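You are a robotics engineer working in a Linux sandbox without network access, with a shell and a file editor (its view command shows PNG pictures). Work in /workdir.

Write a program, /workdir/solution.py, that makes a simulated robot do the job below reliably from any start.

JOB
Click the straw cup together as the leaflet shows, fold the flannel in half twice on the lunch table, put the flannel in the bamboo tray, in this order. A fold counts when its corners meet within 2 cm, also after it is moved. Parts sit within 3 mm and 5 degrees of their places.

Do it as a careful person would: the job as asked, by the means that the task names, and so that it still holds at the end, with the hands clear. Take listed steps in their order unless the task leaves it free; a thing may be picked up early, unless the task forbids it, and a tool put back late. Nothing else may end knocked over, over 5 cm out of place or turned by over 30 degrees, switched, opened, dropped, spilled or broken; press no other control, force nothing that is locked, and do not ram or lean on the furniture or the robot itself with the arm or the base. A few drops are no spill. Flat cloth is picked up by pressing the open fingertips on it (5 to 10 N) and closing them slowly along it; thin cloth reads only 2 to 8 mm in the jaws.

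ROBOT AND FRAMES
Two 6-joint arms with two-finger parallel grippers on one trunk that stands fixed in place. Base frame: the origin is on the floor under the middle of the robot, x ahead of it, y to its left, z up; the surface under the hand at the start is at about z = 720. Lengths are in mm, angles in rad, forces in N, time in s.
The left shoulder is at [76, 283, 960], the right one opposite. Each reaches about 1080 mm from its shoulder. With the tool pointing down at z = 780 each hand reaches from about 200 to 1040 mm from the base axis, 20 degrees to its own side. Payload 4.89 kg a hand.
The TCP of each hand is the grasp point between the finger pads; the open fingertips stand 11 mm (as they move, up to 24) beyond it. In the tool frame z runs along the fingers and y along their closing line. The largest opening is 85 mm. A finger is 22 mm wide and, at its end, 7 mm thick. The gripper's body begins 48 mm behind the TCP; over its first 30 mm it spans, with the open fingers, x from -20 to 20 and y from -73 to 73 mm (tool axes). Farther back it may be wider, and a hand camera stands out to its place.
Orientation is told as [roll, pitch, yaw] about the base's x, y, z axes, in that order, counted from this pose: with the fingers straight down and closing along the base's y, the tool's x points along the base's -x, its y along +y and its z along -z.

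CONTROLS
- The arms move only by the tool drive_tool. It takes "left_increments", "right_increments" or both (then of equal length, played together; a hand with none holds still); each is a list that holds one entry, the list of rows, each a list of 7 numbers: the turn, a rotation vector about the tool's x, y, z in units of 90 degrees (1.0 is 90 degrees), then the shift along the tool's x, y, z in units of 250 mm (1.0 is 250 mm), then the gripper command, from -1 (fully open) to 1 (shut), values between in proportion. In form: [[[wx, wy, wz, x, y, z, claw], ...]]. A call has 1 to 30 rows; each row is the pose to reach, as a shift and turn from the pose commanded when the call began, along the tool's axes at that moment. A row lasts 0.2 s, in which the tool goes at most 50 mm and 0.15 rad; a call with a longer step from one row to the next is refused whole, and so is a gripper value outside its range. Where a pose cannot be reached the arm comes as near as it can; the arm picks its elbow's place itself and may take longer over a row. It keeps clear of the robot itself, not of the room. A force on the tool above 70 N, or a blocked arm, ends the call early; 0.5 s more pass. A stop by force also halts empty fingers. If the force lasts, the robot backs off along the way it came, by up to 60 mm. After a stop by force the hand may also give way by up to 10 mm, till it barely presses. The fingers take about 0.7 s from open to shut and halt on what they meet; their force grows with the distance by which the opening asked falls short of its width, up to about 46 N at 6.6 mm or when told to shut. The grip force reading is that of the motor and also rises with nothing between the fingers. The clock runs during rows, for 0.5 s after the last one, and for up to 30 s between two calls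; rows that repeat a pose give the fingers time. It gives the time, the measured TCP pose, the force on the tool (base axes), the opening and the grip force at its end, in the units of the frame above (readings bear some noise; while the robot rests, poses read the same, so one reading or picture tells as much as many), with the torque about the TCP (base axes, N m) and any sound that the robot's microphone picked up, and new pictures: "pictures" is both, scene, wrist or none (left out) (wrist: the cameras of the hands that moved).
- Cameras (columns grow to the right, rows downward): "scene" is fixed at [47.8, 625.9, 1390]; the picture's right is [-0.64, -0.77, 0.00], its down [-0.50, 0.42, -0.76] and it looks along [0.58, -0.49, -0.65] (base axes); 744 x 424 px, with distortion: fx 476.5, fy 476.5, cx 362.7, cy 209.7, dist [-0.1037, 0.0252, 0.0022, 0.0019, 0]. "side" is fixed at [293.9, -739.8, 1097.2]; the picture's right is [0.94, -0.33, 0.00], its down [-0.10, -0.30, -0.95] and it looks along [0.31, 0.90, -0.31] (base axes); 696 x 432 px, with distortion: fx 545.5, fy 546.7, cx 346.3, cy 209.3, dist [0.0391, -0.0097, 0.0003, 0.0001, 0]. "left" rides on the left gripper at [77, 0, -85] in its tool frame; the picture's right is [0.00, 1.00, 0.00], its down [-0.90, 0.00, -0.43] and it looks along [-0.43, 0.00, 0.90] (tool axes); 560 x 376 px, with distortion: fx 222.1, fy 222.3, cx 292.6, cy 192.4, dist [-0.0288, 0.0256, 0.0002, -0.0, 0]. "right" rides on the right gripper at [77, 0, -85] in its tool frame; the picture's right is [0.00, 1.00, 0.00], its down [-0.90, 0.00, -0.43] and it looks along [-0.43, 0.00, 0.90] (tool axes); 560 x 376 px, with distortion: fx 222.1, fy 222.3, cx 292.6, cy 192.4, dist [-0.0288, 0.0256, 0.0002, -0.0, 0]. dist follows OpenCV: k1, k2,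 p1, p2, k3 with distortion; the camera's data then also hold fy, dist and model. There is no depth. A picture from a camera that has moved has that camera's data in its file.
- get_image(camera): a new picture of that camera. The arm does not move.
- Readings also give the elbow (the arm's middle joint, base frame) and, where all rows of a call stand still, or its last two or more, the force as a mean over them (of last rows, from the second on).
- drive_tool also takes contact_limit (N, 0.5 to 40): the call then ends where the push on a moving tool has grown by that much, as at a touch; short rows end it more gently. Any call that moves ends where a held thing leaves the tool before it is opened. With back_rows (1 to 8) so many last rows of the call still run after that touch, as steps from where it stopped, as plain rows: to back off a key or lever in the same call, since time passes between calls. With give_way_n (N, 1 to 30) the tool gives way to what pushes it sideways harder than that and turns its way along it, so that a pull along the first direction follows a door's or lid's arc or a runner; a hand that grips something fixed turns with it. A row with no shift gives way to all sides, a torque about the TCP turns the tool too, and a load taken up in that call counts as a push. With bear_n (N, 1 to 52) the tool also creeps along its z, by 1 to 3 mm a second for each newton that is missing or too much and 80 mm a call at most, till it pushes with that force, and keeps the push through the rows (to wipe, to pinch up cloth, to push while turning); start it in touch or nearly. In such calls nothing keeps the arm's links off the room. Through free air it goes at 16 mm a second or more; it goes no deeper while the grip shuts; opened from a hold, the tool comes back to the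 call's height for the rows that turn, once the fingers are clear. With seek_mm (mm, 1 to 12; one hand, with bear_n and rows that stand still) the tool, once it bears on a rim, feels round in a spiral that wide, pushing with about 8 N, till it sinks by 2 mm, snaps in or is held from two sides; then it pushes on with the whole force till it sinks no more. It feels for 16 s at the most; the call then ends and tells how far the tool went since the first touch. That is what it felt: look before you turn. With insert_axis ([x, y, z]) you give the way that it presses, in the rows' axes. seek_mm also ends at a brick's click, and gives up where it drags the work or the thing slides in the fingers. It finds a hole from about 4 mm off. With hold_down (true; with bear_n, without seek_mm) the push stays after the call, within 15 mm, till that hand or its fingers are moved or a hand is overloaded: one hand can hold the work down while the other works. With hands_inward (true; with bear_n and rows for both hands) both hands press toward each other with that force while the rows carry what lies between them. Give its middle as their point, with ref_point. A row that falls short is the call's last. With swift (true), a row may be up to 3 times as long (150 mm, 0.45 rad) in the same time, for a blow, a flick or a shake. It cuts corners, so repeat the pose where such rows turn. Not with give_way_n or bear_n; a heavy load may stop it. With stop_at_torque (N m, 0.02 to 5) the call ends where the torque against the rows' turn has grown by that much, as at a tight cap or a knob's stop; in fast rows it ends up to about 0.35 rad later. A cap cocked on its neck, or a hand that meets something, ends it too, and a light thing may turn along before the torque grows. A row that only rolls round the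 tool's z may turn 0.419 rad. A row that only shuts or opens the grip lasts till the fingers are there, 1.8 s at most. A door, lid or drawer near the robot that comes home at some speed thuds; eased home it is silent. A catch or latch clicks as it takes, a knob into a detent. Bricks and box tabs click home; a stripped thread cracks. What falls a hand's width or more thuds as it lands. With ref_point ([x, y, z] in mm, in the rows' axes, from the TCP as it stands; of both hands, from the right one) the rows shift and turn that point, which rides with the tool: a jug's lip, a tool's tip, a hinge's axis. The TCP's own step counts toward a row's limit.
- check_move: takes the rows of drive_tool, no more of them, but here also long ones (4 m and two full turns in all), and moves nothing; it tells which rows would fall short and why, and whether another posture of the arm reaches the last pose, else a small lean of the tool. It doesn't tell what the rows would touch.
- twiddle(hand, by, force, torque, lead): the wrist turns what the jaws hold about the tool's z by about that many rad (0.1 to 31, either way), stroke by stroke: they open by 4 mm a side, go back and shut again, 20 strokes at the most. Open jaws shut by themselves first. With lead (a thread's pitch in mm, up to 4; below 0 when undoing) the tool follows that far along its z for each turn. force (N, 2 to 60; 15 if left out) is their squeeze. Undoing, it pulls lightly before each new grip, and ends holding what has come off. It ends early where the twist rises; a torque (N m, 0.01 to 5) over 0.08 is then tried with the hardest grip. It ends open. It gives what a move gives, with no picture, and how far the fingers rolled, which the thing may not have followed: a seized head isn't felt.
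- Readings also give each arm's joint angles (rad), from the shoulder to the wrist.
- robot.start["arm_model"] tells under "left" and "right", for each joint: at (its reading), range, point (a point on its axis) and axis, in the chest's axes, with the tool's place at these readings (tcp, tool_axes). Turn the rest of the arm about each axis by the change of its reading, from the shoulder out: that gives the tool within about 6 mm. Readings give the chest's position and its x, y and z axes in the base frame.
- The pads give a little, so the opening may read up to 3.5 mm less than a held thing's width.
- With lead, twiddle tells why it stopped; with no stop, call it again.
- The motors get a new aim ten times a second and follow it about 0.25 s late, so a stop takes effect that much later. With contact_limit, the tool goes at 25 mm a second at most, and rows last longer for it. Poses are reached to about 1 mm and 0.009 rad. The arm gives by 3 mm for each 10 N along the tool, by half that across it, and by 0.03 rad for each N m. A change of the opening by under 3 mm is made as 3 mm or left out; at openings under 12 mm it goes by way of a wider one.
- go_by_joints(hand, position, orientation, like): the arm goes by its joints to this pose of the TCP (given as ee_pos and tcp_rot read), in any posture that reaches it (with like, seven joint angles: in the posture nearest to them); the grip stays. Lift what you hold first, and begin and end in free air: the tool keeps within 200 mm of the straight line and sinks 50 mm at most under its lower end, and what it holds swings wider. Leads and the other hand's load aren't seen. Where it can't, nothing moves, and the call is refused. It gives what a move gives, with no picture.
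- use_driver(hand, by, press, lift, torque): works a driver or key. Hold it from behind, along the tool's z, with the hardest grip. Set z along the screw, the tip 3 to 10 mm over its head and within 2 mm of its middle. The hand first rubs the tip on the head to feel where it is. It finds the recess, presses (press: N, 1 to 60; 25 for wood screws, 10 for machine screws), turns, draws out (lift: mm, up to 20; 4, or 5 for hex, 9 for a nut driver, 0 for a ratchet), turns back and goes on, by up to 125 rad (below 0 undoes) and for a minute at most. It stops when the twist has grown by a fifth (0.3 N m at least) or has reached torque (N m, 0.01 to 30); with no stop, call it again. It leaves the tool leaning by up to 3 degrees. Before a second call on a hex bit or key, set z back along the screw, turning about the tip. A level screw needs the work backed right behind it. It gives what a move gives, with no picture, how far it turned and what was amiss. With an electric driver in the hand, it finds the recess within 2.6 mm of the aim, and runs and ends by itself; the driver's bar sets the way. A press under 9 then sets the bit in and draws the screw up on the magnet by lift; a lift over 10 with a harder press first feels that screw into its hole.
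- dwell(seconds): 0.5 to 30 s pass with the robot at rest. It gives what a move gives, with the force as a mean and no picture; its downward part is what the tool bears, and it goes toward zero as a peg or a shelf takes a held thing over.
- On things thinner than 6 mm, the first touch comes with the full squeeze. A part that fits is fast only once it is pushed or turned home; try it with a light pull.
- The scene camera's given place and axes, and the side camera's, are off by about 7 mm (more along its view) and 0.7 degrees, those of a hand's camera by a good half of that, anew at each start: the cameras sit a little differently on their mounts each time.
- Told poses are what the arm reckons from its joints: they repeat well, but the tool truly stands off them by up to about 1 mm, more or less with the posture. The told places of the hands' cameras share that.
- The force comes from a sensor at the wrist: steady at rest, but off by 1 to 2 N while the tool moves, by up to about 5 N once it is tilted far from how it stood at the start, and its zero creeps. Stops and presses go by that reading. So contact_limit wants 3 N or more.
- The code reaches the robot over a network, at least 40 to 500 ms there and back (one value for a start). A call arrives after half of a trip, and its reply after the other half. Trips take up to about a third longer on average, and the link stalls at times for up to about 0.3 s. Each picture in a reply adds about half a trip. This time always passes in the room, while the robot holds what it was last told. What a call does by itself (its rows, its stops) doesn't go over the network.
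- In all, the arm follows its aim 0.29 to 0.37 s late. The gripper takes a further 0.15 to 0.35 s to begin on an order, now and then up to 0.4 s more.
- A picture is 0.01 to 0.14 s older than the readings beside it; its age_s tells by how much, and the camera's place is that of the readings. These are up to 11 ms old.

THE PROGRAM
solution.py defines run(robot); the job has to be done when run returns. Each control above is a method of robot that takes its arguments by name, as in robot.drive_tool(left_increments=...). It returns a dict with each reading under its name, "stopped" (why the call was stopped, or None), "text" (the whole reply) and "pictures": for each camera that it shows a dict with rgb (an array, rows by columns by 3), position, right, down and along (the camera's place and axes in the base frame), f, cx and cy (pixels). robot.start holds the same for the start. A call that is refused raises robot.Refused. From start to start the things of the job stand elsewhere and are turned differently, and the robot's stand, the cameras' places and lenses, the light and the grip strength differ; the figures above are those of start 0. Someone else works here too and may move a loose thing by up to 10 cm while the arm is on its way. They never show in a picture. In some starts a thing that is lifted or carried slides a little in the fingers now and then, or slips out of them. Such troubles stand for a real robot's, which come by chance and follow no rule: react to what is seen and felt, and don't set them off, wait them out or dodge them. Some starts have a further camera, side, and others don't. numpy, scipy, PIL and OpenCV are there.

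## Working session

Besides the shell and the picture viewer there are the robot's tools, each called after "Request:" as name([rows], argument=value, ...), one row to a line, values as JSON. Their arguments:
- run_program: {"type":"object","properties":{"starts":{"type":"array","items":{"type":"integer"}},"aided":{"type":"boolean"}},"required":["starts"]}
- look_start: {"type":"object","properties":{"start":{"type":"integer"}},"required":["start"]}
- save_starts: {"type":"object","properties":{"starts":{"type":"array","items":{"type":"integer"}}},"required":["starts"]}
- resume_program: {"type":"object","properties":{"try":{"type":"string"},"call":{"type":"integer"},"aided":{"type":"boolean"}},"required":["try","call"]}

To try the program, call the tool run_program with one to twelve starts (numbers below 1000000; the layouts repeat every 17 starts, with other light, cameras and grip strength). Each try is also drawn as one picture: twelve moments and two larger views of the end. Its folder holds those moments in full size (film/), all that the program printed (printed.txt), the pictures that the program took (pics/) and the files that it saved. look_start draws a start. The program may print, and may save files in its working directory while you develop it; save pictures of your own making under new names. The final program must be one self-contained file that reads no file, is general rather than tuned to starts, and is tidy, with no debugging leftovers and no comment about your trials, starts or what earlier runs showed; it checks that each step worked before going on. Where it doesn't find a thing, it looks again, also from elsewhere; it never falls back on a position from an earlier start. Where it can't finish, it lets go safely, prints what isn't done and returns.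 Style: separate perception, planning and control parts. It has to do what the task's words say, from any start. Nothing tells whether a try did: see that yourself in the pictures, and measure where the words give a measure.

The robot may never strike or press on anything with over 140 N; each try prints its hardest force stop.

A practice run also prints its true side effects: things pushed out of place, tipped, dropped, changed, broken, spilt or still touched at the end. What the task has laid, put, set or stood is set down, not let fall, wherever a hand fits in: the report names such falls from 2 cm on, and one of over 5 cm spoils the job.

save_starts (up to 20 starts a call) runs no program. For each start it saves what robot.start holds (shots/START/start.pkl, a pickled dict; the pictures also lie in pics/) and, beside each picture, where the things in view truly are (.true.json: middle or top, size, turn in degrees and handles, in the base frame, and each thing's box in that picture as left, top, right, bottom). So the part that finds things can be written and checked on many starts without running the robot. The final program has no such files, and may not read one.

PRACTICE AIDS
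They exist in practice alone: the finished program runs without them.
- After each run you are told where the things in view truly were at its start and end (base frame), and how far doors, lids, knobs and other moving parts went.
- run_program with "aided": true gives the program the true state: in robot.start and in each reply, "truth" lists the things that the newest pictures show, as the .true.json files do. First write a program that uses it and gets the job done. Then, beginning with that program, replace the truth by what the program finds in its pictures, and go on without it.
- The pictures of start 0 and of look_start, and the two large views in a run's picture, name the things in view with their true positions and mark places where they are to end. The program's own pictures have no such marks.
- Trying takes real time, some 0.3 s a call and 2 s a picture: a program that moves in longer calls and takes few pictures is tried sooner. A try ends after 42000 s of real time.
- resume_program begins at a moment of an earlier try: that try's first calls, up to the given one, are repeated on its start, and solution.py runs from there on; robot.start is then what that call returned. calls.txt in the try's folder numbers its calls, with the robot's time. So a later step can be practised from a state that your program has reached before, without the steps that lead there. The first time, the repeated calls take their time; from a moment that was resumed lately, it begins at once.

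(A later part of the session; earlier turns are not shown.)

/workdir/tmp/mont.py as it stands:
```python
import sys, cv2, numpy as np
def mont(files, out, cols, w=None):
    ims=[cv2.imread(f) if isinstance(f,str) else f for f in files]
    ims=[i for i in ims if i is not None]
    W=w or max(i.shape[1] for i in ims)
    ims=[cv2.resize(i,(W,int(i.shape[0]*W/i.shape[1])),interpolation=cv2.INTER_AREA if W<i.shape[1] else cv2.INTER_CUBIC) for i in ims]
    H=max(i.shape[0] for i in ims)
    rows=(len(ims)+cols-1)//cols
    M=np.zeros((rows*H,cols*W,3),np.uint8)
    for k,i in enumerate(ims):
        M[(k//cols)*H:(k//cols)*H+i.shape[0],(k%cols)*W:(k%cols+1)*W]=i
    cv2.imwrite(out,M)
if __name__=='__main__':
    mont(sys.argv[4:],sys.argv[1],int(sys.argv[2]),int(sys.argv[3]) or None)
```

Request:
run_program(starts=[68,70,71,73,74,75,79,80,81,82,83,84], aided=true)

```text
start 68: the program ran to its end; ended at 293 s after 92 calls; force stops 0; side effects: none; picture: runs/023_start68/film.png
truly, at the start (base frame, mm): two-handled cup holder middle [649.0, -45.0, 756.0], turned -11.0 degrees; white cup liner middle [646.0, -169.0, 773.0], turned -93.0 degrees; purple name band middle [639.0, -264.0, 735.0], turned -93.0 degrees; blue straw middle [644.0, -342.0, 790.0], turned -93.0 degrees; yellow cup lid middle [556.0, -168.0, 742.0], turned -93.0 degrees; pink mouthpiece middle [548.0, -252.0, 743.0], turned -93.0 degrees; green straw cover middle [549.0, -322.0, 762.0], turned -93.0 degrees; flannel middle [595.0, 195.0, 738.0], its own corners [[499.0, 207.0, 723.0], [582.0, 133.0, 723.0], [771.0, 226.0, 723.0], [561.0, 301.0, 725.0]], 38% lying open; lunch table top [750.0, 100.0, 720.0], turned 180.0 degrees; cloth tray top [519.0, 421.0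, 725.0], turned -70.0 degrees; cup parts board middle [598.0, -245.0, 742.0], turned -93.0 degrees; bamboo tray middle [519.0, 421.0, 729.0], turned -70.0 degrees; straw cup leaflet middle [914.0, 163.0, 853.0], turned -75.0 degrees
truly, at the end (base frame, mm): two-handled cup holder middle [447.0, -421.0, 756.0], turned -89.0 degrees; white cup liner middle [646.0, -169.0, 773.0], turned -93.0 degrees; purple name band middle [639.0, -264.0, 735.0], turned -93.0 degrees; blue straw middle [644.0, -342.0, 790.0], turned -93.0 degrees; yellow cup lid middle [556.0, -168.0, 742.0], turned -93.0 degrees; pink mouthpiece middle [548.0, -252.0, 743.0], turned -93.0 degrees; green straw cover middle [549.0, -322.0, 762.0], turned -93.0 degrees; flannel middle [521.0, 426.0, 737.0], its own corners [[570.0, 501.0, 728.0], [562.0, 506.0, 756.0], [575.0, 504.0, 737.0], [569.0, 507.0, 733.0]], 27% lying open; lunch table top [750.0, 100.0, 720.0], turned 180.0 degrees; cloth tray top [519.0, 421.0, 725.0], turned -70.0 degrees; bamboo tray middle [519.0, 421.0, 729.0], turned -70.0 degrees; cup parts board middle [598.0, -245.0, 742.0], turned -93.0 degrees; straw cup leaflet middle [914.0, 163.0, 853.0], turned -75.0 degrees

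start 70: the program ran to its end; ended at 345 s after 104 calls; force stops 0; side effects: none; picture: runs/023_start70/film.png
truly, at the start (base frame, mm): two-handled cup holder middle [623.0, -55.0, 756.0], turned -2.0 degrees; white cup liner middle [590.0, -217.0, 773.0], turned -90.0 degrees; purple name band middle [587.0, -313.0, 735.0], turned -90.0 degrees; blue straw middle [595.0, -390.0, 790.0], turned -90.0 degrees; yellow cup lid middle [500.0, -220.0, 742.0], turned -90.0 degrees; pink mouthpiece middle [495.0, -305.0, 743.0], turned -90.0 degrees; green straw cover middle [500.0, -375.0, 762.0], turned -90.0 degrees; flannel middle [545.0, 143.0, 740.0], its own corners [[450.0, 157.0, 723.0], [532.0, 83.0, 723.0], [719.0, 176.0, 723.0], [507.0, 241.0, 757.0]], 35% lying open; lunch table top [700.0, 50.0, 720.0], turned 180.0 degrees; cloth tray top [563.0, 322.0, 725.0], turned -93.0 degrees; cup parts board middle [545.0, -295.0, 742.0], turned -90.0 degrees; bamboo tray middle [563.0, 322.0, 729.0], turned -93.0 degrees; straw cup leaflet middle [868.0, 147.0, 853.0], turned -104.0 degrees
truly, at the end (base frame, mm): two-handled cup holder middle [399.0, -465.0, 756.0], turned -90.0 degrees; white cup liner middle [590.0, -217.0, 773.0], turned -90.0 degrees; purple name band middle [587.0, -313.0, 735.0], turned -90.0 degrees; blue straw middle [595.0, -390.0, 790.0], turned -90.0 degrees; yellow cup lid middle [500.0, -220.0, 742.0], turned -90.0 degrees; pink mouthpiece middle [495.0, -305.0, 743.0], turned -90.0 degrees; green straw cover middle [500.0, -375.0, 762.0], turned -90.0 degrees; flannel middle [572.0, 340.0, 739.0], its own corners [[639.0, 407.0, 728.0], [622.0, 408.0, 741.0], [646.0, 356.0, 752.0], [647.0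, 346.0, 739.0]], 25% lying open; lunch table top [700.0, 50.0, 720.0], turned 180.0 degrees; cloth tray top [563.0, 322.0, 725.0], turned -93.0 degrees; bamboo tray middle [563.0, 322.0, 729.0], turned -93.0 degrees; cup parts board middle [545.0, -295.0, 742.0], turned -90.0 degrees; straw cup leaflet middle [868.0, 147.0, 853.0], turned -104.0 degrees

start 71: the program ran to its end; ended at 273 s after 92 calls; force stops 0; side effects: none; picture: runs/023_start71/film.png
truly, at the start (base frame, mm): two-handled cup holder middle [764.0, -62.0, 756.0], turned -139.0 degrees; white cup liner middle [761.0, -222.0, 773.0], turned -95.0 degrees; purple name band middle [750.0, -317.0, 735.0], turned -95.0 degrees; blue straw middle [752.0, -395.0, 790.0], turned -95.0 degrees; yellow cup lid middle [671.0, -218.0, 742.0], turned -95.0 degrees; pink mouthpiece middle [659.0, -302.0, 743.0], turned -95.0 degrees; green straw cover middle [658.0, -372.0, 762.0], turned -95.0 degrees; flannel middle [695.0, 145.0, 738.0], its own corners [[599.0, 157.0, 723.0], [682.0, 83.0, 723.0], [871.0, 176.0, 723.0], [661.0, 251.0, 725.0]], 38% lying open; lunch table top [850.0, 50.0, 720.0], turned 180.0 degrees; cloth tray top [612.0, 354.0, 725.0], turned -65.0 degrees; bamboo tray middle [612.0, 354.0, 729.0], turned -65.0 degrees; cup parts board middle [710.0, -296.0, 742.0], turned -95.0 degrees
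truly, at the end (base frame, mm): two-handled cup holder middle [546.0, -475.0, 756.0], turned -90.0 degrees; white cup liner middle [761.0, -222.0, 773.0], turned -95.0 degrees; purple name band middle [750.0, -317.0, 735.0], turned -95.0 degrees; blue straw middle [752.0, -395.0, 790.0], turned -95.0 degrees; yellow cup lid middle [671.0, -218.0, 742.0], turned -95.0 degrees; pink mouthpiece middle [659.0, -302.0, 743.0], turned -95.0 degrees; green straw cover middle [658.0, -372.0, 762.0], turned -95.0 degrees; flannel middle [609.0, 357.0, 737.0], its own corners [[653.0, 438.0, 728.0], [635.0, 448.0, 748.0], [662.0, 434.0, 736.0], [650.0, 440.0, 733.0]], 27% lying open; lunch table top [850.0, 50.0, 720.0], turned 180.0 degrees; cloth tray top [612.0, 359.0, 725.0], turned -65.0 degrees; bamboo tray middle [612.0, 359.0, 729.0], turned -65.0 degrees; cup parts board middle [710.0, -296.0, 742.0], turned -95.0 degrees

start 73: the program ran to its end; ended at 268 s after 90 calls; force stops 0; side effects: none; picture: runs/023_start73/film.png
truly, at the start (base frame, mm): two-handled cup holder middle [703.0, -32.0, 756.0], turned 85.0 degrees; white cup liner middle [746.0, -168.0, 773.0], turned -94.0 degrees; purple name band middle [736.0, -263.0, 735.0], turned -94.0 degrees; blue straw middle [739.0, -341.0, 790.0], turned -94.0 degrees; yellow cup lid middle [656.0, -165.0, 742.0], turned -94.0 degrees; pink mouthpiece middle [645.0, -249.0, 743.0], turned -94.0 degrees; green straw cover middle [645.0, -319.0, 762.0], turned -94.0 degrees; flannel middle [696.0, 194.0, 739.0], its own corners [[600.0, 207.0, 723.0], [682.0, 133.0, 723.0], [871.0, 224.0, 723.0], [663.0, 288.0, 757.0]], 36% lying open; lunch table top [850.0, 100.0, 720.0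], turned 180.0 degrees; cloth tray top [705.0, 381.0, 725.0], turned -86.0 degrees; cup parts board middle [696.0, -243.0, 742.0], turned -94.0 degrees; bamboo tray middle [705.0, 381.0, 729.0], turned -86.0 degrees
truly, at the end (base frame, mm): two-handled cup holder middle [546.0, -424.0, 756.0], turned 90.0 degrees; white cup liner middle [746.0, -168.0, 773.0], turned -94.0 degrees; purple name band middle [736.0, -263.0, 735.0], turned -94.0 degrees; blue straw middle [739.0, -341.0, 790.0], turned -94.0 degrees; yellow cup lid middle [656.0, -165.0, 742.0], turned -94.0 degrees; pink mouthpiece middle [645.0, -249.0, 743.0], turned -94.0 degrees; green straw cover middle [645.0, -319.0, 762.0], turned -94.0 degrees; flannel middle [697.0, 371.0, 737.0], its own corners [[744.0, 438.0, 728.0], [746.0, 455.0, 748.0], [754.0, 451.0, 734.0], [762.0, 441.0, 735.0]], 28% lying open; lunch table top [850.0, 100.0, 720.0], turned 180.0 degrees; cloth tray top [705.0, 381.0, 725.0], turned -86.0 degrees; bamboo tray middle [705.0, 381.0, 729.0], turned -86.0 degrees; cup parts board middle [696.0, -243.0, 742.0], turned -94.0 degrees; straw cup leaflet middle [1005.0, 68.0, 853.0], turned -102.0 degrees

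start 74: the program ran to its end; ended at 304 s after 104 calls; force stops 0; side effects: none; picture: runs/023_start74/film.png
truly, at the start (base frame, mm): two-handled cup holder middle [713.0, -18.0, 756.0], turned 83.0 degrees; white cup liner middle [745.0, -168.0, 773.0], turned -84.0 degrees; purple name band middle [751.0, -263.0, 735.0], turned -84.0 degrees; blue straw middle [767.0, -339.0, 790.0], turned -84.0 degrees; yellow cup lid middle [656.0, -179.0, 742.0], turned -84.0 degrees; pink mouthpiece middle [577.0, -191.0, 728.0], turned -60.0 degrees; green straw cover middle [671.0, -334.0, 762.0], turned -84.0 degrees; flannel middle [695.0, 195.0, 738.0], its own corners [[599.0, 207.0, 723.0], [682.0, 133.0, 723.0], [871.0, 226.0, 723.0], [665.0, 300.0, 724.0]], 37% lying open; lunch table top [850.0, 100.0, 720.0], turned 180.0 degrees; cloth tray top [651.0, 406.0, 725.0], turned -83.0 degrees; bamboo tray middle [651.0, 406.0, 729.0], turned -83.0 degrees; cup parts board middle [708.0, -250.0, 742.0], turned -84.0 degrees
truly, at the end (base frame, mm): two-handled cup holder middle [547.0, -432.0, 756.0], turned 90.0 degrees; white cup liner middle [745.0, -168.0, 773.0], turned -84.0 degrees; purple name band middle [751.0, -263.0, 735.0], turned -84.0 degrees; blue straw middle [767.0, -339.0, 790.0], turned -84.0 degrees; yellow cup lid middle [656.0, -179.0, 742.0], turned -84.0 degrees; pink mouthpiece middle [577.0, -191.0, 728.0], turned -60.0 degrees; green straw cover middle [671.0, -334.0, 762.0], turned -84.0 degrees; flannel middle [652.0, 407.0, 737.0], its own corners [[710.0, 477.0, 728.0], [708.0, 484.0, 752.0], [707.0, 481.0, 739.0], [717.0, 474.0, 731.0]], 26% lying open; lunch table top [850.0, 100.0, 720.0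], turned 180.0 degrees; cloth tray top [651.0, 406.0, 725.0], turned -83.0 degrees; bamboo tray middle [651.0, 406.0, 729.0], turned -83.0 degrees; cup parts board middle [708.0, -250.0, 742.0], turned -84.0 degrees; straw cup leaflet middle [1029.0, 120.0, 853.0], turned -104.0 degrees

start 75: the program ran to its end; ended at 363 s after 106 calls; force stops 0; side effects: cloth tray was pushed out of place; picture: runs/023_start75/film.png
truly, at the start (base frame, mm): two-handled cup holder middle [690.0, -163.0, 756.0], turned 174.0 degrees; white cup liner middle [690.0, -317.0, 773.0], turned -90.0 degrees; purple name band middle [731.0, -418.0, 734.0], turned -90.0 degrees; blue straw middle [695.0, -490.0, 790.0], turned -90.0 degrees; yellow cup lid middle [600.0, -320.0, 742.0], turned -90.0 degrees; pink mouthpiece middle [755.0, -325.0, 728.0], turned -67.0 degrees; green straw cover middle [600.0, -475.0, 762.0], turned -90.0 degrees; flannel middle [646.0, 39.0, 741.0], its own corners [[523.0, 43.0, 729.0], [632.0, -13.0, 723.0], [795.0, 11.0, 724.0], [627.0, 156.0, 728.0]], 34% lying open; lunch table top [800.0, -50.0, 720.0], turned -180.0 degrees; cloth tray top [647.0, 211.0, 725.0], turned -78.0 degrees; bamboo tray middle [647.0, 211.0, 729.0], turned -78.0 degrees; cup parts board middle [645.0, -395.0, 742.0], turned -90.0 degrees
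truly, at the end (base frame, mm): two-handled cup holder middle [498.0, -572.0, 756.0], turned 90.0 degrees; white cup liner middle [694.0, -329.0, 773.0], turned -87.0 degrees; purple name band middle [732.0, -418.0, 734.0], turned -90.0 degrees; blue straw middle [695.0, -490.0, 790.0], turned -90.0 degrees; yellow cup lid middle [600.0, -320.0, 742.0], turned -90.0 degrees; pink mouthpiece middle [755.0, -325.0, 728.0], turned -67.0 degrees; green straw cover middle [600.0, -475.0, 762.0], turned -90.0 degrees; flannel middle [555.0, -107.0, 726.0], its own corners [[485.0, 24.0, 738.0], [481.0, 40.0, 723.0], [488.0, -257.0, 723.0], [485.0, -243.0, 734.0]], 51% lying open; lunch table top [800.0, -50.0, 720.0], turned -180.0 degrees; cloth tray top [641.0, -64.0, 732.0], turned -179.0 degrees; bamboo tray middle [642.0, -64.0, 736.0], turned -179.0 degrees; cup parts board middle [645.0, -395.0, 742.0], turned -90.0 degrees

start 79: the program ran to its end; ended at 323 s after 97 calls; force stops 0; side effects: none; picture: runs/023_start79/film.png
truly, at the start (base frame, mm): two-handled cup holder middle [714.0, -121.0, 756.0], turned 93.0 degrees; white cup liner middle [740.0, -267.0, 773.0], turned -90.0 degrees; purple name band middle [737.0, -363.0, 735.0], turned -90.0 degrees; blue straw middle [745.0, -440.0, 790.0], turned -90.0 degrees; yellow cup lid middle [650.0, -270.0, 742.0], turned -90.0 degrees; pink mouthpiece middle [645.0, -355.0, 743.0], turned -90.0 degrees; green straw cover middle [650.0, -425.0, 762.0], turned -90.0 degrees; flannel middle [695.0, 95.0, 738.0], its own corners [[599.0, 107.0, 723.0], [682.0, 33.0, 723.0], [871.0, 126.0, 723.0], [661.0, 201.0, 725.0]], 38% lying open; lunch table top [850.0, 0.0, 720.0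], turned 180.0 degrees; cloth tray top [718.0, 350.0, 725.0], turned -112.0 degrees; cup parts board middle [695.0, -345.0, 742.0], turned -90.0 degrees; bamboo tray middle [718.0, 350.0, 729.0], turned -112.0 degrees
truly, at the end (base frame, mm): two-handled cup holder middle [546.0, -521.0, 756.0], turned 90.0 degrees; white cup liner middle [740.0, -267.0, 773.0], turned -90.0 degrees; purple name band middle [737.0, -363.0, 735.0], turned -90.0 degrees; blue straw middle [745.0, -440.0, 790.0], turned -90.0 degrees; yellow cup lid middle [650.0, -270.0, 742.0], turned -90.0 degrees; pink mouthpiece middle [645.0, -355.0, 743.0], turned -90.0 degrees; green straw cover middle [650.0, -425.0, 762.0], turned -90.0 degrees; flannel middle [712.0, 345.0, 737.0], its own corners [[684.0, 434.0, 728.0], [680.0, 431.0, 750.0], [681.0, 430.0, 738.0], [697.0, 439.0, 728.0]], 28% lying open; lunch table top [850.0, 0.0, 720.0], turned 180.0 degrees; cloth tray top [718.0, 350.0, 725.0], turned -112.0 degrees; bamboo tray middle [718.0, 350.0, 729.0], turned -112.0 degrees; cup parts board middle [695.0, -345.0, 742.0], turned -90.0 degrees; straw cup leaflet middle [1015.0, -1.0, 853.0], turned -80.0 degrees

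start 80: the program ran to its end; ended at 360 s after 102 calls; force stops 0; side effects: face cloth is still touched; picture: runs/023_start80/film.png
truly, at the start (base frame, mm): two-handled cup holder middle [682.0, 9.0, 756.0], turned -168.0 degrees; white cup liner middle [690.0, -117.0, 773.0], turned -90.0 degrees; purple name band middle [687.0, -213.0, 735.0], turned -90.0 degrees; blue straw middle [695.0, -290.0, 790.0], turned -90.0 degrees; yellow cup lid middle [600.0, -120.0, 742.0], turned -90.0 degrees; pink mouthpiece middle [595.0, -205.0, 743.0], turned -90.0 degrees; green straw cover middle [600.0, -275.0, 762.0], turned -90.0 degrees; flannel middle [645.0, 245.0, 740.0], its own corners [[550.0, 258.0, 723.0], [632.0, 183.0, 723.0], [820.0, 278.0, 723.0], [613.0, 352.0, 741.0]], 37% lying open; lunch table top [800.0, 150.0, 720.0], turned 180.0 degrees; cloth tray top [576.0, 444.0, 725.0], turned -111.0 degrees; bamboo tray middle [576.0, 444.0, 729.0], turned -111.0 degrees; cup parts board middle [645.0, -195.0, 742.0], turned -90.0 degrees
truly, at the end (base frame, mm): two-handled cup holder middle [497.0, -371.0, 756.0], turned -90.0 degrees; white cup liner middle [690.0, -117.0, 773.0], turned -90.0 degrees; purple name band middle [687.0, -213.0, 735.0], turned -90.0 degrees; blue straw middle [695.0, -290.0, 790.0], turned -90.0 degrees; yellow cup lid middle [600.0, -120.0, 742.0], turned -90.0 degrees; pink mouthpiece middle [595.0, -205.0, 743.0], turned -90.0 degrees; green straw cover middle [600.0, -275.0, 762.0], turned -90.0 degrees; flannel middle [561.0, 444.0, 742.0], its own corners [[563.0, 493.0, 750.0], [549.0, 477.0, 785.0], [559.0, 490.0, 758.0], [552.0, 487.0, 752.0]], 23% lying open; lunch table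 top [800.0, 150.0, 720.0], turned 180.0 degrees; cloth tray top [576.0, 444.0, 725.0], turned -111.0 degrees; bamboo tray middle [576.0, 444.0, 729.0], turned -111.0 degrees; cup parts board middle [645.0, -195.0, 742.0], turned -90.0 degrees

start 81: the program ran to its end; ended at 267 s after 90 calls; force stops 0; side effects: none; picture: runs/023_start81/film.png
truly, at the start (base frame, mm): two-handled cup holder middle [603.0, -72.0, 756.0], turned 84.0 degrees; white cup liner middle [640.0, -217.0, 773.0], turned -90.0 degrees; purple name band middle [637.0, -313.0, 735.0], turned -90.0 degrees; blue straw middle [645.0, -390.0, 790.0], turned -90.0 degrees; yellow cup lid middle [550.0, -220.0, 742.0], turned -90.0 degrees; pink mouthpiece middle [545.0, -305.0, 743.0], turned -90.0 degrees; green straw cover middle [550.0, -375.0, 762.0], turned -90.0 degrees; flannel middle [595.0, 145.0, 738.0], its own corners [[499.0, 157.0, 723.0], [582.0, 83.0, 723.0], [771.0, 176.0, 723.0], [561.0, 251.0, 725.0]], 38% lying open; lunch table top [750.0, 50.0, 720.0], turned 180.0 degrees; cloth tray top [535.0, 386.0, 725.0], turned -96.0 degrees; cup parts board middle [595.0, -295.0, 742.0], turned -90.0 degrees; bamboo tray middle [535.0, 386.0, 729.0], turned -96.0 degrees; straw cup leaflet middle [922.0, -15.0, 853.0], turned -89.0 degrees
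truly, at the end (base frame, mm): two-handled cup holder middle [449.0, -470.0, 756.0], turned 90.0 degrees; white cup liner middle [640.0, -217.0, 773.0], turned -90.0 degrees; purple name band middle [637.0, -313.0, 735.0], turned -90.0 degrees; blue straw middle [645.0, -390.0, 790.0], turned -90.0 degrees; yellow cup lid middle [550.0, -220.0, 742.0], turned -90.0 degrees; pink mouthpiece middle [545.0, -305.0, 743.0], turned -90.0 degrees; green straw cover middle [550.0, -375.0, 762.0], turned -90.0 degrees; flannel middle [532.0, 385.0, 738.0], its own corners [[599.0, 423.0, 728.0], [593.0, 464.0, 742.0], [613.0, 439.0, 728.0], [598.0, 454.0, 728.0]], 27% lying open; lunch table top [750.0, 50.0, 720.0], turned 180.0 degrees; cloth tray top [535.0, 386.0, 725.0], turned -96.0 degrees; bamboo tray middle [535.0, 386.0, 729.0], turned -96.0 degrees; cup parts board middle [595.0, -295.0, 742.0], turned -90.0 degrees

start 82: the program ran to its end; ended at 273 s after 92 calls; force stops 0; side effects: none; picture: runs/023_start82/film.png
truly, at the start (base frame, mm): two-handled cup holder middle [623.0, -137.0, 756.0], turned 17.0 degrees; white cup liner middle [640.0, -267.0, 773.0], turned -90.0 degrees; purple name band middle [637.0, -363.0, 735.0], turned -90.0 degrees; blue straw middle [645.0, -440.0, 790.0], turned -90.0 degrees; yellow cup lid middle [550.0, -270.0, 742.0], turned -90.0 degrees; pink mouthpiece middle [699.0, -269.0, 728.0], turned -23.0 degrees; green straw cover middle [550.0, -425.0, 762.0], turned -90.0 degrees; flannel middle [596.0, 94.0, 739.0], its own corners [[500.0, 107.0, 723.0], [582.0, 33.0, 723.0], [770.0, 128.0, 723.0], [566.0, 199.0, 724.0]], 36% lying open; lunch table top [750.0, 0.0, 720.0],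 turned 180.0 degrees; cloth tray top [584.0, 306.0, 725.0], turned -105.0 degrees; cup parts board middle [595.0, -345.0, 742.0], turned -90.0 degrees; bamboo tray middle [584.0, 306.0, 729.0], turned -105.0 degrees; straw cup leaflet middle [914.0, 86.0, 853.0], turned -83.0 degrees
truly, at the end (base frame, mm): two-handled cup holder middle [447.0, -516.0, 756.0], turned 90.0 degrees; white cup liner middle [640.0, -267.0, 773.0], turned -90.0 degrees; purple name band middle [637.0, -363.0, 735.0], turned -90.0 degrees; blue straw middle [645.0, -440.0, 790.0], turned -90.0 degrees; yellow cup lid middle [550.0, -270.0, 742.0], turned -90.0 degrees; pink mouthpiece middle [699.0, -269.0, 728.0], turned -23.0 degrees; green straw cover middle [550.0, -425.0, 762.0], turned -90.0 degrees; flannel middle [581.0, 299.0, 738.0], its own corners [[621.0, 324.0, 728.0], [638.0, 385.0, 736.0], [653.0, 374.0, 731.0], [653.0, 367.0, 728.0]], 28% lying open; lunch table top [750.0, 0.0, 720.0], turned 180.0 degrees; cloth tray top [584.0, 306.0, 725.0], turned -105.0 degrees; bamboo tray middle [584.0, 306.0, 729.0], turned -105.0 degrees; cup parts board middle [595.0, -345.0, 742.0], turned -90.0 degrees; straw cup leaflet middle [914.0, 86.0, 853.0], turned -83.0 degrees

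start 83: the program ran to its end; ended at 262 s after 91 calls; force stops 0; side effects: none; picture: runs/023_start83/film.png
truly, at the start (base frame, mm): two-handled cup holder middle [709.0, -54.0, 756.0], turned 176.0 degrees; white cup liner middle [690.0, -167.0, 773.0], turned -90.0 degrees; purple name band middle [687.0, -263.0, 735.0], turned -90.0 degrees; blue straw middle [695.0, -340.0, 790.0], turned -90.0 degrees; yellow cup lid middle [600.0, -170.0, 742.0], turned -90.0 degrees; pink mouthpiece middle [595.0, -255.0, 743.0], turned -90.0 degrees; green straw cover middle [600.0, -325.0, 762.0], turned -90.0 degrees; flannel middle [645.0, 195.0, 739.0], its own corners [[550.0, 207.0, 723.0], [632.0, 133.0, 723.0], [819.0, 223.0, 723.0], [607.0, 297.0, 740.0]], 36% lying open; lunch table top [800.0, 100.0, 720.0], turned 180.0 degrees; cloth tray top [599.0, 415.0, 725.0], turned -111.0 degrees; cup parts board middle [645.0, -245.0, 742.0], turned -90.0 degrees; bamboo tray middle [599.0, 415.0, 729.0], turned -111.0 degrees
truly, at the end (base frame, mm): two-handled cup holder middle [496.0, -420.0, 756.0], turned 90.0 degrees; white cup liner middle [690.0, -167.0, 773.0], turned -90.0 degrees; purple name band middle [687.0, -263.0, 735.0], turned -90.0 degrees; blue straw middle [695.0, -340.0, 790.0], turned -90.0 degrees; yellow cup lid middle [600.0, -170.0, 742.0], turned -90.0 degrees; pink mouthpiece middle [595.0, -255.0, 743.0], turned -90.0 degrees; green straw cover middle [600.0, -325.0, 762.0], turned -90.0 degrees; flannel middle [592.0, 412.0, 739.0], its own corners [[589.0, 500.0, 728.0], [575.0, 500.0, 754.0], [570.0, 502.0, 735.0], [581.0, 507.0, 729.0]], 26% lying open; lunch table top [800.0, 100.0, 720.0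], turned 180.0 degrees; cloth tray top [599.0, 415.0, 725.0], turned -111.0 degrees; bamboo tray middle [599.0, 415.0, 729.0], turned -111.0 degrees; cup parts board middle [645.0, -245.0, 742.0], turned -90.0 degrees; straw cup leaflet middle [974.0, 219.0, 853.0], turned -77.0 degrees

start 84: the program ran to its end; ended at 283 s after 91 calls; force stops 0; side effects: none; picture: runs/023_start84/film.png
truly, at the start (base frame, mm): two-handled cup holder middle [776.0, -101.0, 756.0], turned -129.0 degrees; white cup liner middle [755.0, -272.0, 773.0], turned -96.0 degrees; purple name band middle [742.0, -367.0, 735.0], turned -96.0 degrees; blue straw middle [742.0, -445.0, 790.0], turned -96.0 degrees; yellow cup lid middle [665.0, -265.0, 742.0], turned -96.0 degrees; pink mouthpiece middle [651.0, -349.0, 743.0], turned -96.0 degrees; green straw cover middle [649.0, -419.0, 762.0], turned -96.0 degrees; flannel middle [695.0, 95.0, 738.0], its own corners [[599.0, 107.0, 723.0], [682.0, 33.0, 723.0], [871.0, 126.0, 723.0], [661.0, 201.0, 725.0]], 38% lying open; lunch table top [850.0, 0.0, 720.0], turned 180.0 degrees; cloth tray top [654.0, 338.0, 725.0], turned -57.0 degrees; bamboo tray middle [654.0, 338.0, 729.0], turned -57.0 degrees; cup parts board middle [702.0, -345.0, 742.0], turned -96.0 degrees
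truly, at the end (base frame, mm): two-handled cup holder middle [546.0, -529.0, 756.0], turned -90.0 degrees; white cup liner middle [755.0, -272.0, 773.0], turned -96.0 degrees; purple name band middle [742.0, -367.0, 735.0], turned -96.0 degrees; blue straw middle [742.0, -445.0, 790.0], turned -96.0 degrees; yellow cup lid middle [665.0, -265.0, 742.0], turned -96.0 degrees; pink mouthpiece middle [651.0, -349.0, 743.0], turned -96.0 degrees; green straw cover middle [649.0, -419.0, 762.0], turned -96.0 degrees; flannel middle [649.0, 339.0, 736.0], its own corners [[677.0, 435.0, 728.0], [669.0, 424.0, 750.0], [684.0, 427.0, 737.0], [675.0, 431.0, 734.0]], 27% lying open; lunch table top [850.0, 0.0, 720.0], turned 180.0 degrees; cloth tray top [654.0, 338.0, 725.0], turned -57.0 degrees; bamboo tray middle [654.0, 338.0, 729.0], turned -57.0 degrees; cup parts board middle [702.0, -345.0, 742.0], turned -96.0 degrees
```

```bash
cd /workdir && python3 tmp/fs2.py 023 | cut -c1-250
```

```text
023_start68 0OVERSHOOT:0,SHEAR:8 
   spread: (0.38 t55) (0.42 t50) f5/0 g3.6 f4/-0 g6.0 (1.0 t12 [293,298,296,298]r9) 
   fold_o: f4/-1 f5/0 g4.3 g4,8 s-5,14 t30 [294,148,303,148]r8 
   fold_a: f7/-0 g6.7 MAX 9 [[5,-3],[2,1],[2,-8]] z[3,7,12,25] t30 [147,142,139,147]r7 
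   put_in: f13/-1 g10.8 MAX 13 [[6,0],[2,6],[7,-7]] z[8,13,17,36] t36 [144,145,146,149]r9
023_start70 2OVERSHOOT:6,SHEAR:8 
   spread: (0.35 t54) (0.38 t51) f10/0 g3.6 f3/-1 g5.2 (1.0 t12 [295,299,293,297]r8) 
   fold_o: f3/-1 f4/0 g5.2 g-49,-43 s4,7 t31 [298,144,300,139]r11 
   fold_a: f10/-1 g8.0 MAX 60 [[-53,21],[-51,19],[-3,-12]] z[3,13,23,15] t39 [145,138,136,130]r7 
   put_in: f18/-1 g14.4 MAX 67 [[-57,23],[-48,20],[-3,-17]] z[8,19,32,21] t44 [144,141,119,153]r10
023_start71 3OVERSHOOT:0,SHEAR:0 
   spread: (0.38 t55) (0.42 t50) f5/0 g3.5 f4/-0 g7.2 (1.0 t11 [296,298,296,297]r8) 
   fold_o: f4/0 f5/0 g4.9 g7,-1 s-12,0 t17 [292,146,301,149]r4 
   fold_a: f7/-0 g9.3 MAX 25 [[6,-10],[2,3],[12,-20]] z[3,7,14,29] t34 [162,156,145,154]r9 
   put_in: f13/-1 g9.6 MAX 30 [[3,-2],[-7,7],[15,-14]] z[8,13,16,28] t37 [154,152,156,161]r18
023_start73 5OVERSHOOT:0,SHEAR:8 
   spread: (0.36 t55) (0.41 t51) f4/-0 g3.8 f4/-1 g6.7 (1.0 t11 [294,297,297,297]r10) 
   fold_o: f4/-0 f4/-0 g4.5 g-6,5 s3,13 t29 [298,145,302,146]r6 
   fold_a: f6/-0 g6.4 MAX 15 [[-6,4],[1,1],[2,-9]] z[3,9,12,23] t31 [156,149,147,153]r9 
   put_in: f13/-1 g8.3 MAX 21 [[0,18],[11,12],[16,5]] z[8,15,14,28] t32 [148,154,160,169]r14
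023_start74 6OVERSHOOT:6,SHEAR:8 
   spread: (0.37 t55) (0.42 t50) f4/-0 g3.7 f4/-0 g6.5 (0.98 t10 [294,297,295,295]r9) 
   fold_o: f4/-0 f4/-0 g4.3 g-5,10 s0,13 t19 [294,149,299,143]r10 
   fold_a: f7/-0 g6.5 MAX 12 [[-6,4],[3,-4],[-3,-5]] z[3,7,14,31] t32 [144,149,145,149]r5 
   put_in: f13/-1 g10.8 MAX 13 [[-4,7],[4,-3],[7,-1]] z[8,11,19,32] t37 [153,150,150,150]r8
023_start75 7OVERSHOOT:0,SHEAR:0 
   spread: (0.34 t56) (0.36 t53) f10/-0 g4.9 f3/-1 g7.3 (0.84 t30 [279,269,242,302]r41) !!nnel does not lie flat 
   spread: (0.84 t30 [277,269,242,299]r42) (0.74 t30) (0.69 t32) f4/-1 g6.3 f4/4 g8.4 (0.96 t45 [296,298,299,296]r36) 
   fold_o: f4/4 f5/-0 g6.3 !!!! CAP
023_start79 11OVERSHOOT:0,SHEAR:8 
   spread: (0.38 t55) (0.39 t52) f4/-0 g4.1 f4/-0 g6.3 (0.99 t10 [294,297,295,297]r9) 
   fold_o: f4/-0 f4/-0 g4.8 g-8,8 s3,12 t18 [295,149,302,144]r7 
   fold_a: f7/-0 g7.0 MAX 13 [[-8,3],[-2,-7],[-5,-10]] z[3,8,15,25] t35 [148,142,144,143]r9 
   put_in: f13/-1 g11.1 MAX 19 [[-9,11],[1,-5],[2,-5]] z[8,8,18,30] t39 [153,149,151,144]r13
023_start80 12OVERSHOOT:6,SHEAR:8 
   spread: (0.37 t55) (0.4 t51) f4/0 g4.0 f3/-1 g5.1 (1.0 t13 [292,296,299,299]r10) 
   fold_o: f4/-0 f4/-0 g4.5 g8,6 s-11,11 t30 [292,149,299,146]r6 
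   fold_a: f7/-1 g7.2 MAX 21 [[8,-9],[4,-3],[11,-17]] z[3,8,10,24] t31 [155,149,143,155]r12 
   put_in: f14/-1 g9.1 !!!! CAP
023_start81 13OVERSHOOT:0,SHEAR:0 
   spread: (0.38 t55) (0.42 t51) f4/-1 g3.6 f4/-0 g6.0 (0.98 t10 [294,296,294,296]r7) 
   fold_o: f4/0 f3/-1 g4.4 g22,6 s-12,4 t20 [291,147,300,145]r9 
   fold_a: f7/-0 g9.6 MAX 32 [[25,-9],[20,9],[29,-14]] z[3,3,8,24] t36 [153,143,142,148]r10 
   put_in: f13/-1 g9.1 MAX 41 [[31,-3],[17,13],[40,-9]] z[8,8,8,22] t40 [141,148,162,161]r23
023_start82 14OVERSHOOT:0,SHEAR:8 
   spread: (0.36 t55) (0.38 t49) f4/-1 g4.0 f4/-1 g5.6 (1.0 t11 [295,298,297,290]r9) 
   fold_o: f4/-1 f4/-1 g4.4 g-1,4 s-2,10 t22 [298,143,301,148]r7 
   fold_a: f7/-1 g6.8 MAX 13 [[0,0],[4,1],[6,-11]] z[3,9,14,22] t29 [152,144,143,151]r11 
   put_in: f13/-1 g8.8 MAX 63 [[42,33],[49,33],[61,19]] z[8,8,11,16] t41 [144,144,152,165]r15
023_start83 15OVERSHOOT:6,SHEAR:8 
   spread: (0.36 t55) (0.4 t51) f4/-1 g4.0 f3/-1 g5.2 (1.0 t12 [295,298,296,293]r11) 
   fold_o: f4/-0 f4/-1 g4.5 g13,16 s-4,11 t22 [294,149,305,151]r9 
   fold_a: f7/-1 g6.8 MAX 13 [[12,0],[10,-2],[0,-5]] z[3,5,12,27] t40 [142,148,147,144]r8 
   put_in: f13/-1 g10.5 MAX 19 [[11,1],[16,-10],[11,-8]] z[8,9,15,34] t41 [146,149,156,145]r12
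023_start84 16OVERSHOOT:0,SHEAR:0 
   spread: (0.38 t55) (0.42 t50) f4/-1 g3.6 f4/-0 g6.4 (0.99 t12 [296,298,297,295]r11) 
   fold_o: f5/1 f4/-1 g4.4 g0,6 s-9,7 t18 [291,149,305,144]r5 
   fold_a: f8/0 g8.4 MAX 16 [[0,-6],[-4,1],[0,-15]] z[3,9,13,26] t31 [151,147,143,143]r6 
   put_in: f14/-1 g11.2 MAX 15 [[-3,-4],[-10,2],[-6,-12]] z[8,14,17,30] t33 [141,147,151,154]r9
```

```bash
cd /workdir && grep -n ">> fold_once" -A24 runs/023_start70/log.txt | cut -c1-170; cd runs; python3 ../tmp/mont.py /workdir/tmp/o.png 4 480 $(ls 023_start70/pics/*.png | grep -v '/000' | tail -8 | head -4) $(ls 023_start82/pics/*.png | grep -v '/000' | tail -7 | sed -n '1p;4p;5p;7p') $(ls 023_start73/pics/*.png | grep -v '/000' | tail -7 | sed -n '1p;4p;5p;7p') $(ls 023_start68/pics/*.png | grep -v '/000' | tail -7 | sed -n '1p;4p;5p;7p')
```

```text
164:>> fold_once
165->> pinch . 11
166-   232.1 l n16 [643.6, 107.1, 54.0] > [642.9, 107.0, 54.4] y-94 l3 F[0.3, -0.5, 0.1] g62.4/0.0  
167-   232.1 r n16 [640.5, -86.3, 54.0] > [640.4, -86.2, 53.5] y87 l3 F[-0.2, -0.4, 0.7] g62.8/0.0  
168->> feel_heights left .
169-   233.4 l n2 [643.6, 107.1, 38.0] > [643.0, 107.4, 38.1] y-94 l3 F[0.2, -0.2, 0.2] g62.4/0.0  
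170-   235.8 l n12 [643.6, 107.1, 3.0] > [643.3, 107.4, 23.2] y-94 l3 F[0.0, 0.1, 2.5] g62.4/0.6 3.5 stopped in row 8 (left hand): the force on the tool changed by as muc
171-   237.3 l n2 [647.4, 106.9, 29.8] > [647.3, 107.3, 29.6] y-94 l10 F[0.0, 0.1, -0.5] g62.4/0.1  
172-   239.0 l n12 [647.4, 106.9, -5.2] > [647.1, 107.3, 23.7] y-93 l10 F[-0.4, 0.4, 0.7] g62.4/0.1 3.5 stopped in row 4 (left hand): the force on the tool changed by as 
173-<< feel_heights  (3.25, -0.82)
174->> feel_heights right .
175-   240.3 r n2 [640.5, -86.3, 38.0] > [640.2, -86.2, 38.0] y87 l3 F[0.3, 0.1, 0.9] g62.8/0.1  
176-   242.6 r n12 [640.5, -86.3, 3.0] > [640.4, -86.2, 24.4] y86 l3 F[-1.0, 0.0, 2.4] g62.8/1.0 3.5 stopped in row 7 (right hand): the force on the tool changed by as mu
177-   243.9 r n2 [644.3, -86.5, 31.0] > [643.9, -87.0, 29.7] y87 l10 F[-0.4, -1.7, 0.5] g62.8/0.0  
178-   245.6 r n12 [644.3, -86.5, -4.0] > [644.6, -87.2, 24.7] y86 l10 F[-0.7, -2.0, 1.6] g62.4/0.1 3.5 stopped in row 4 (right hand): the force on the tool changed by as
179-<< feel_heights  (4.45, 0.18)
180-   249.5 l n11 [622.7, 108.5, 22.6] > [624.1, 107.6, 26.3] y-94 l7 F[2.1, -2.1, 8.7] g5.2/43.5  
181-   249.5 r n11 [619.5, -85.0, 23.8] > [620.6, -83.4, 27.1] y87 l7 F[1.6, 1.1, 6.5] g5.2/28.2  
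182-   250.9 l n2 [622.7, 108.5, 37.6] > [623.0, 107.8, 37.2] y-94 l7 F[0.2, -0.7, -1.0] g5.2/43.9  
183-   250.9 r n2 [619.5, -85.0, 38.8] > [618.8, -84.2, 38.2] y87 l7 F[-0.6, -0.6, 0.3] g5.2/28.7  
184-<< pinch  4.45
185-   255.4 l n18 [403.5, 122.3, 37.5] > [403.5, 122.9, 37.7] y-94 l45 F[0.4, -1.9, 0.7] g5.2/44.0  
186-   255.4 r n18 [398.8, -72.0, 37.5] > [398.4, -71.7, 37.8] y87 l45 F[-1.3, 6.9, 0.0] g4.8/26.6  
187-   264.2 l n15 [379.5, 123.8, 140.7] > [380.0, 123.8, 140.9] y-94 l15 F[0.5, -0.1, -0.1] g75.2/0.1  
188-   264.2 r n15 [374.7, -70.6, 140.7] > [374.3, -71.0, 141.0] y87 l15 F[-0.7, 1.8, -0.3] g75.6/0.1  
```

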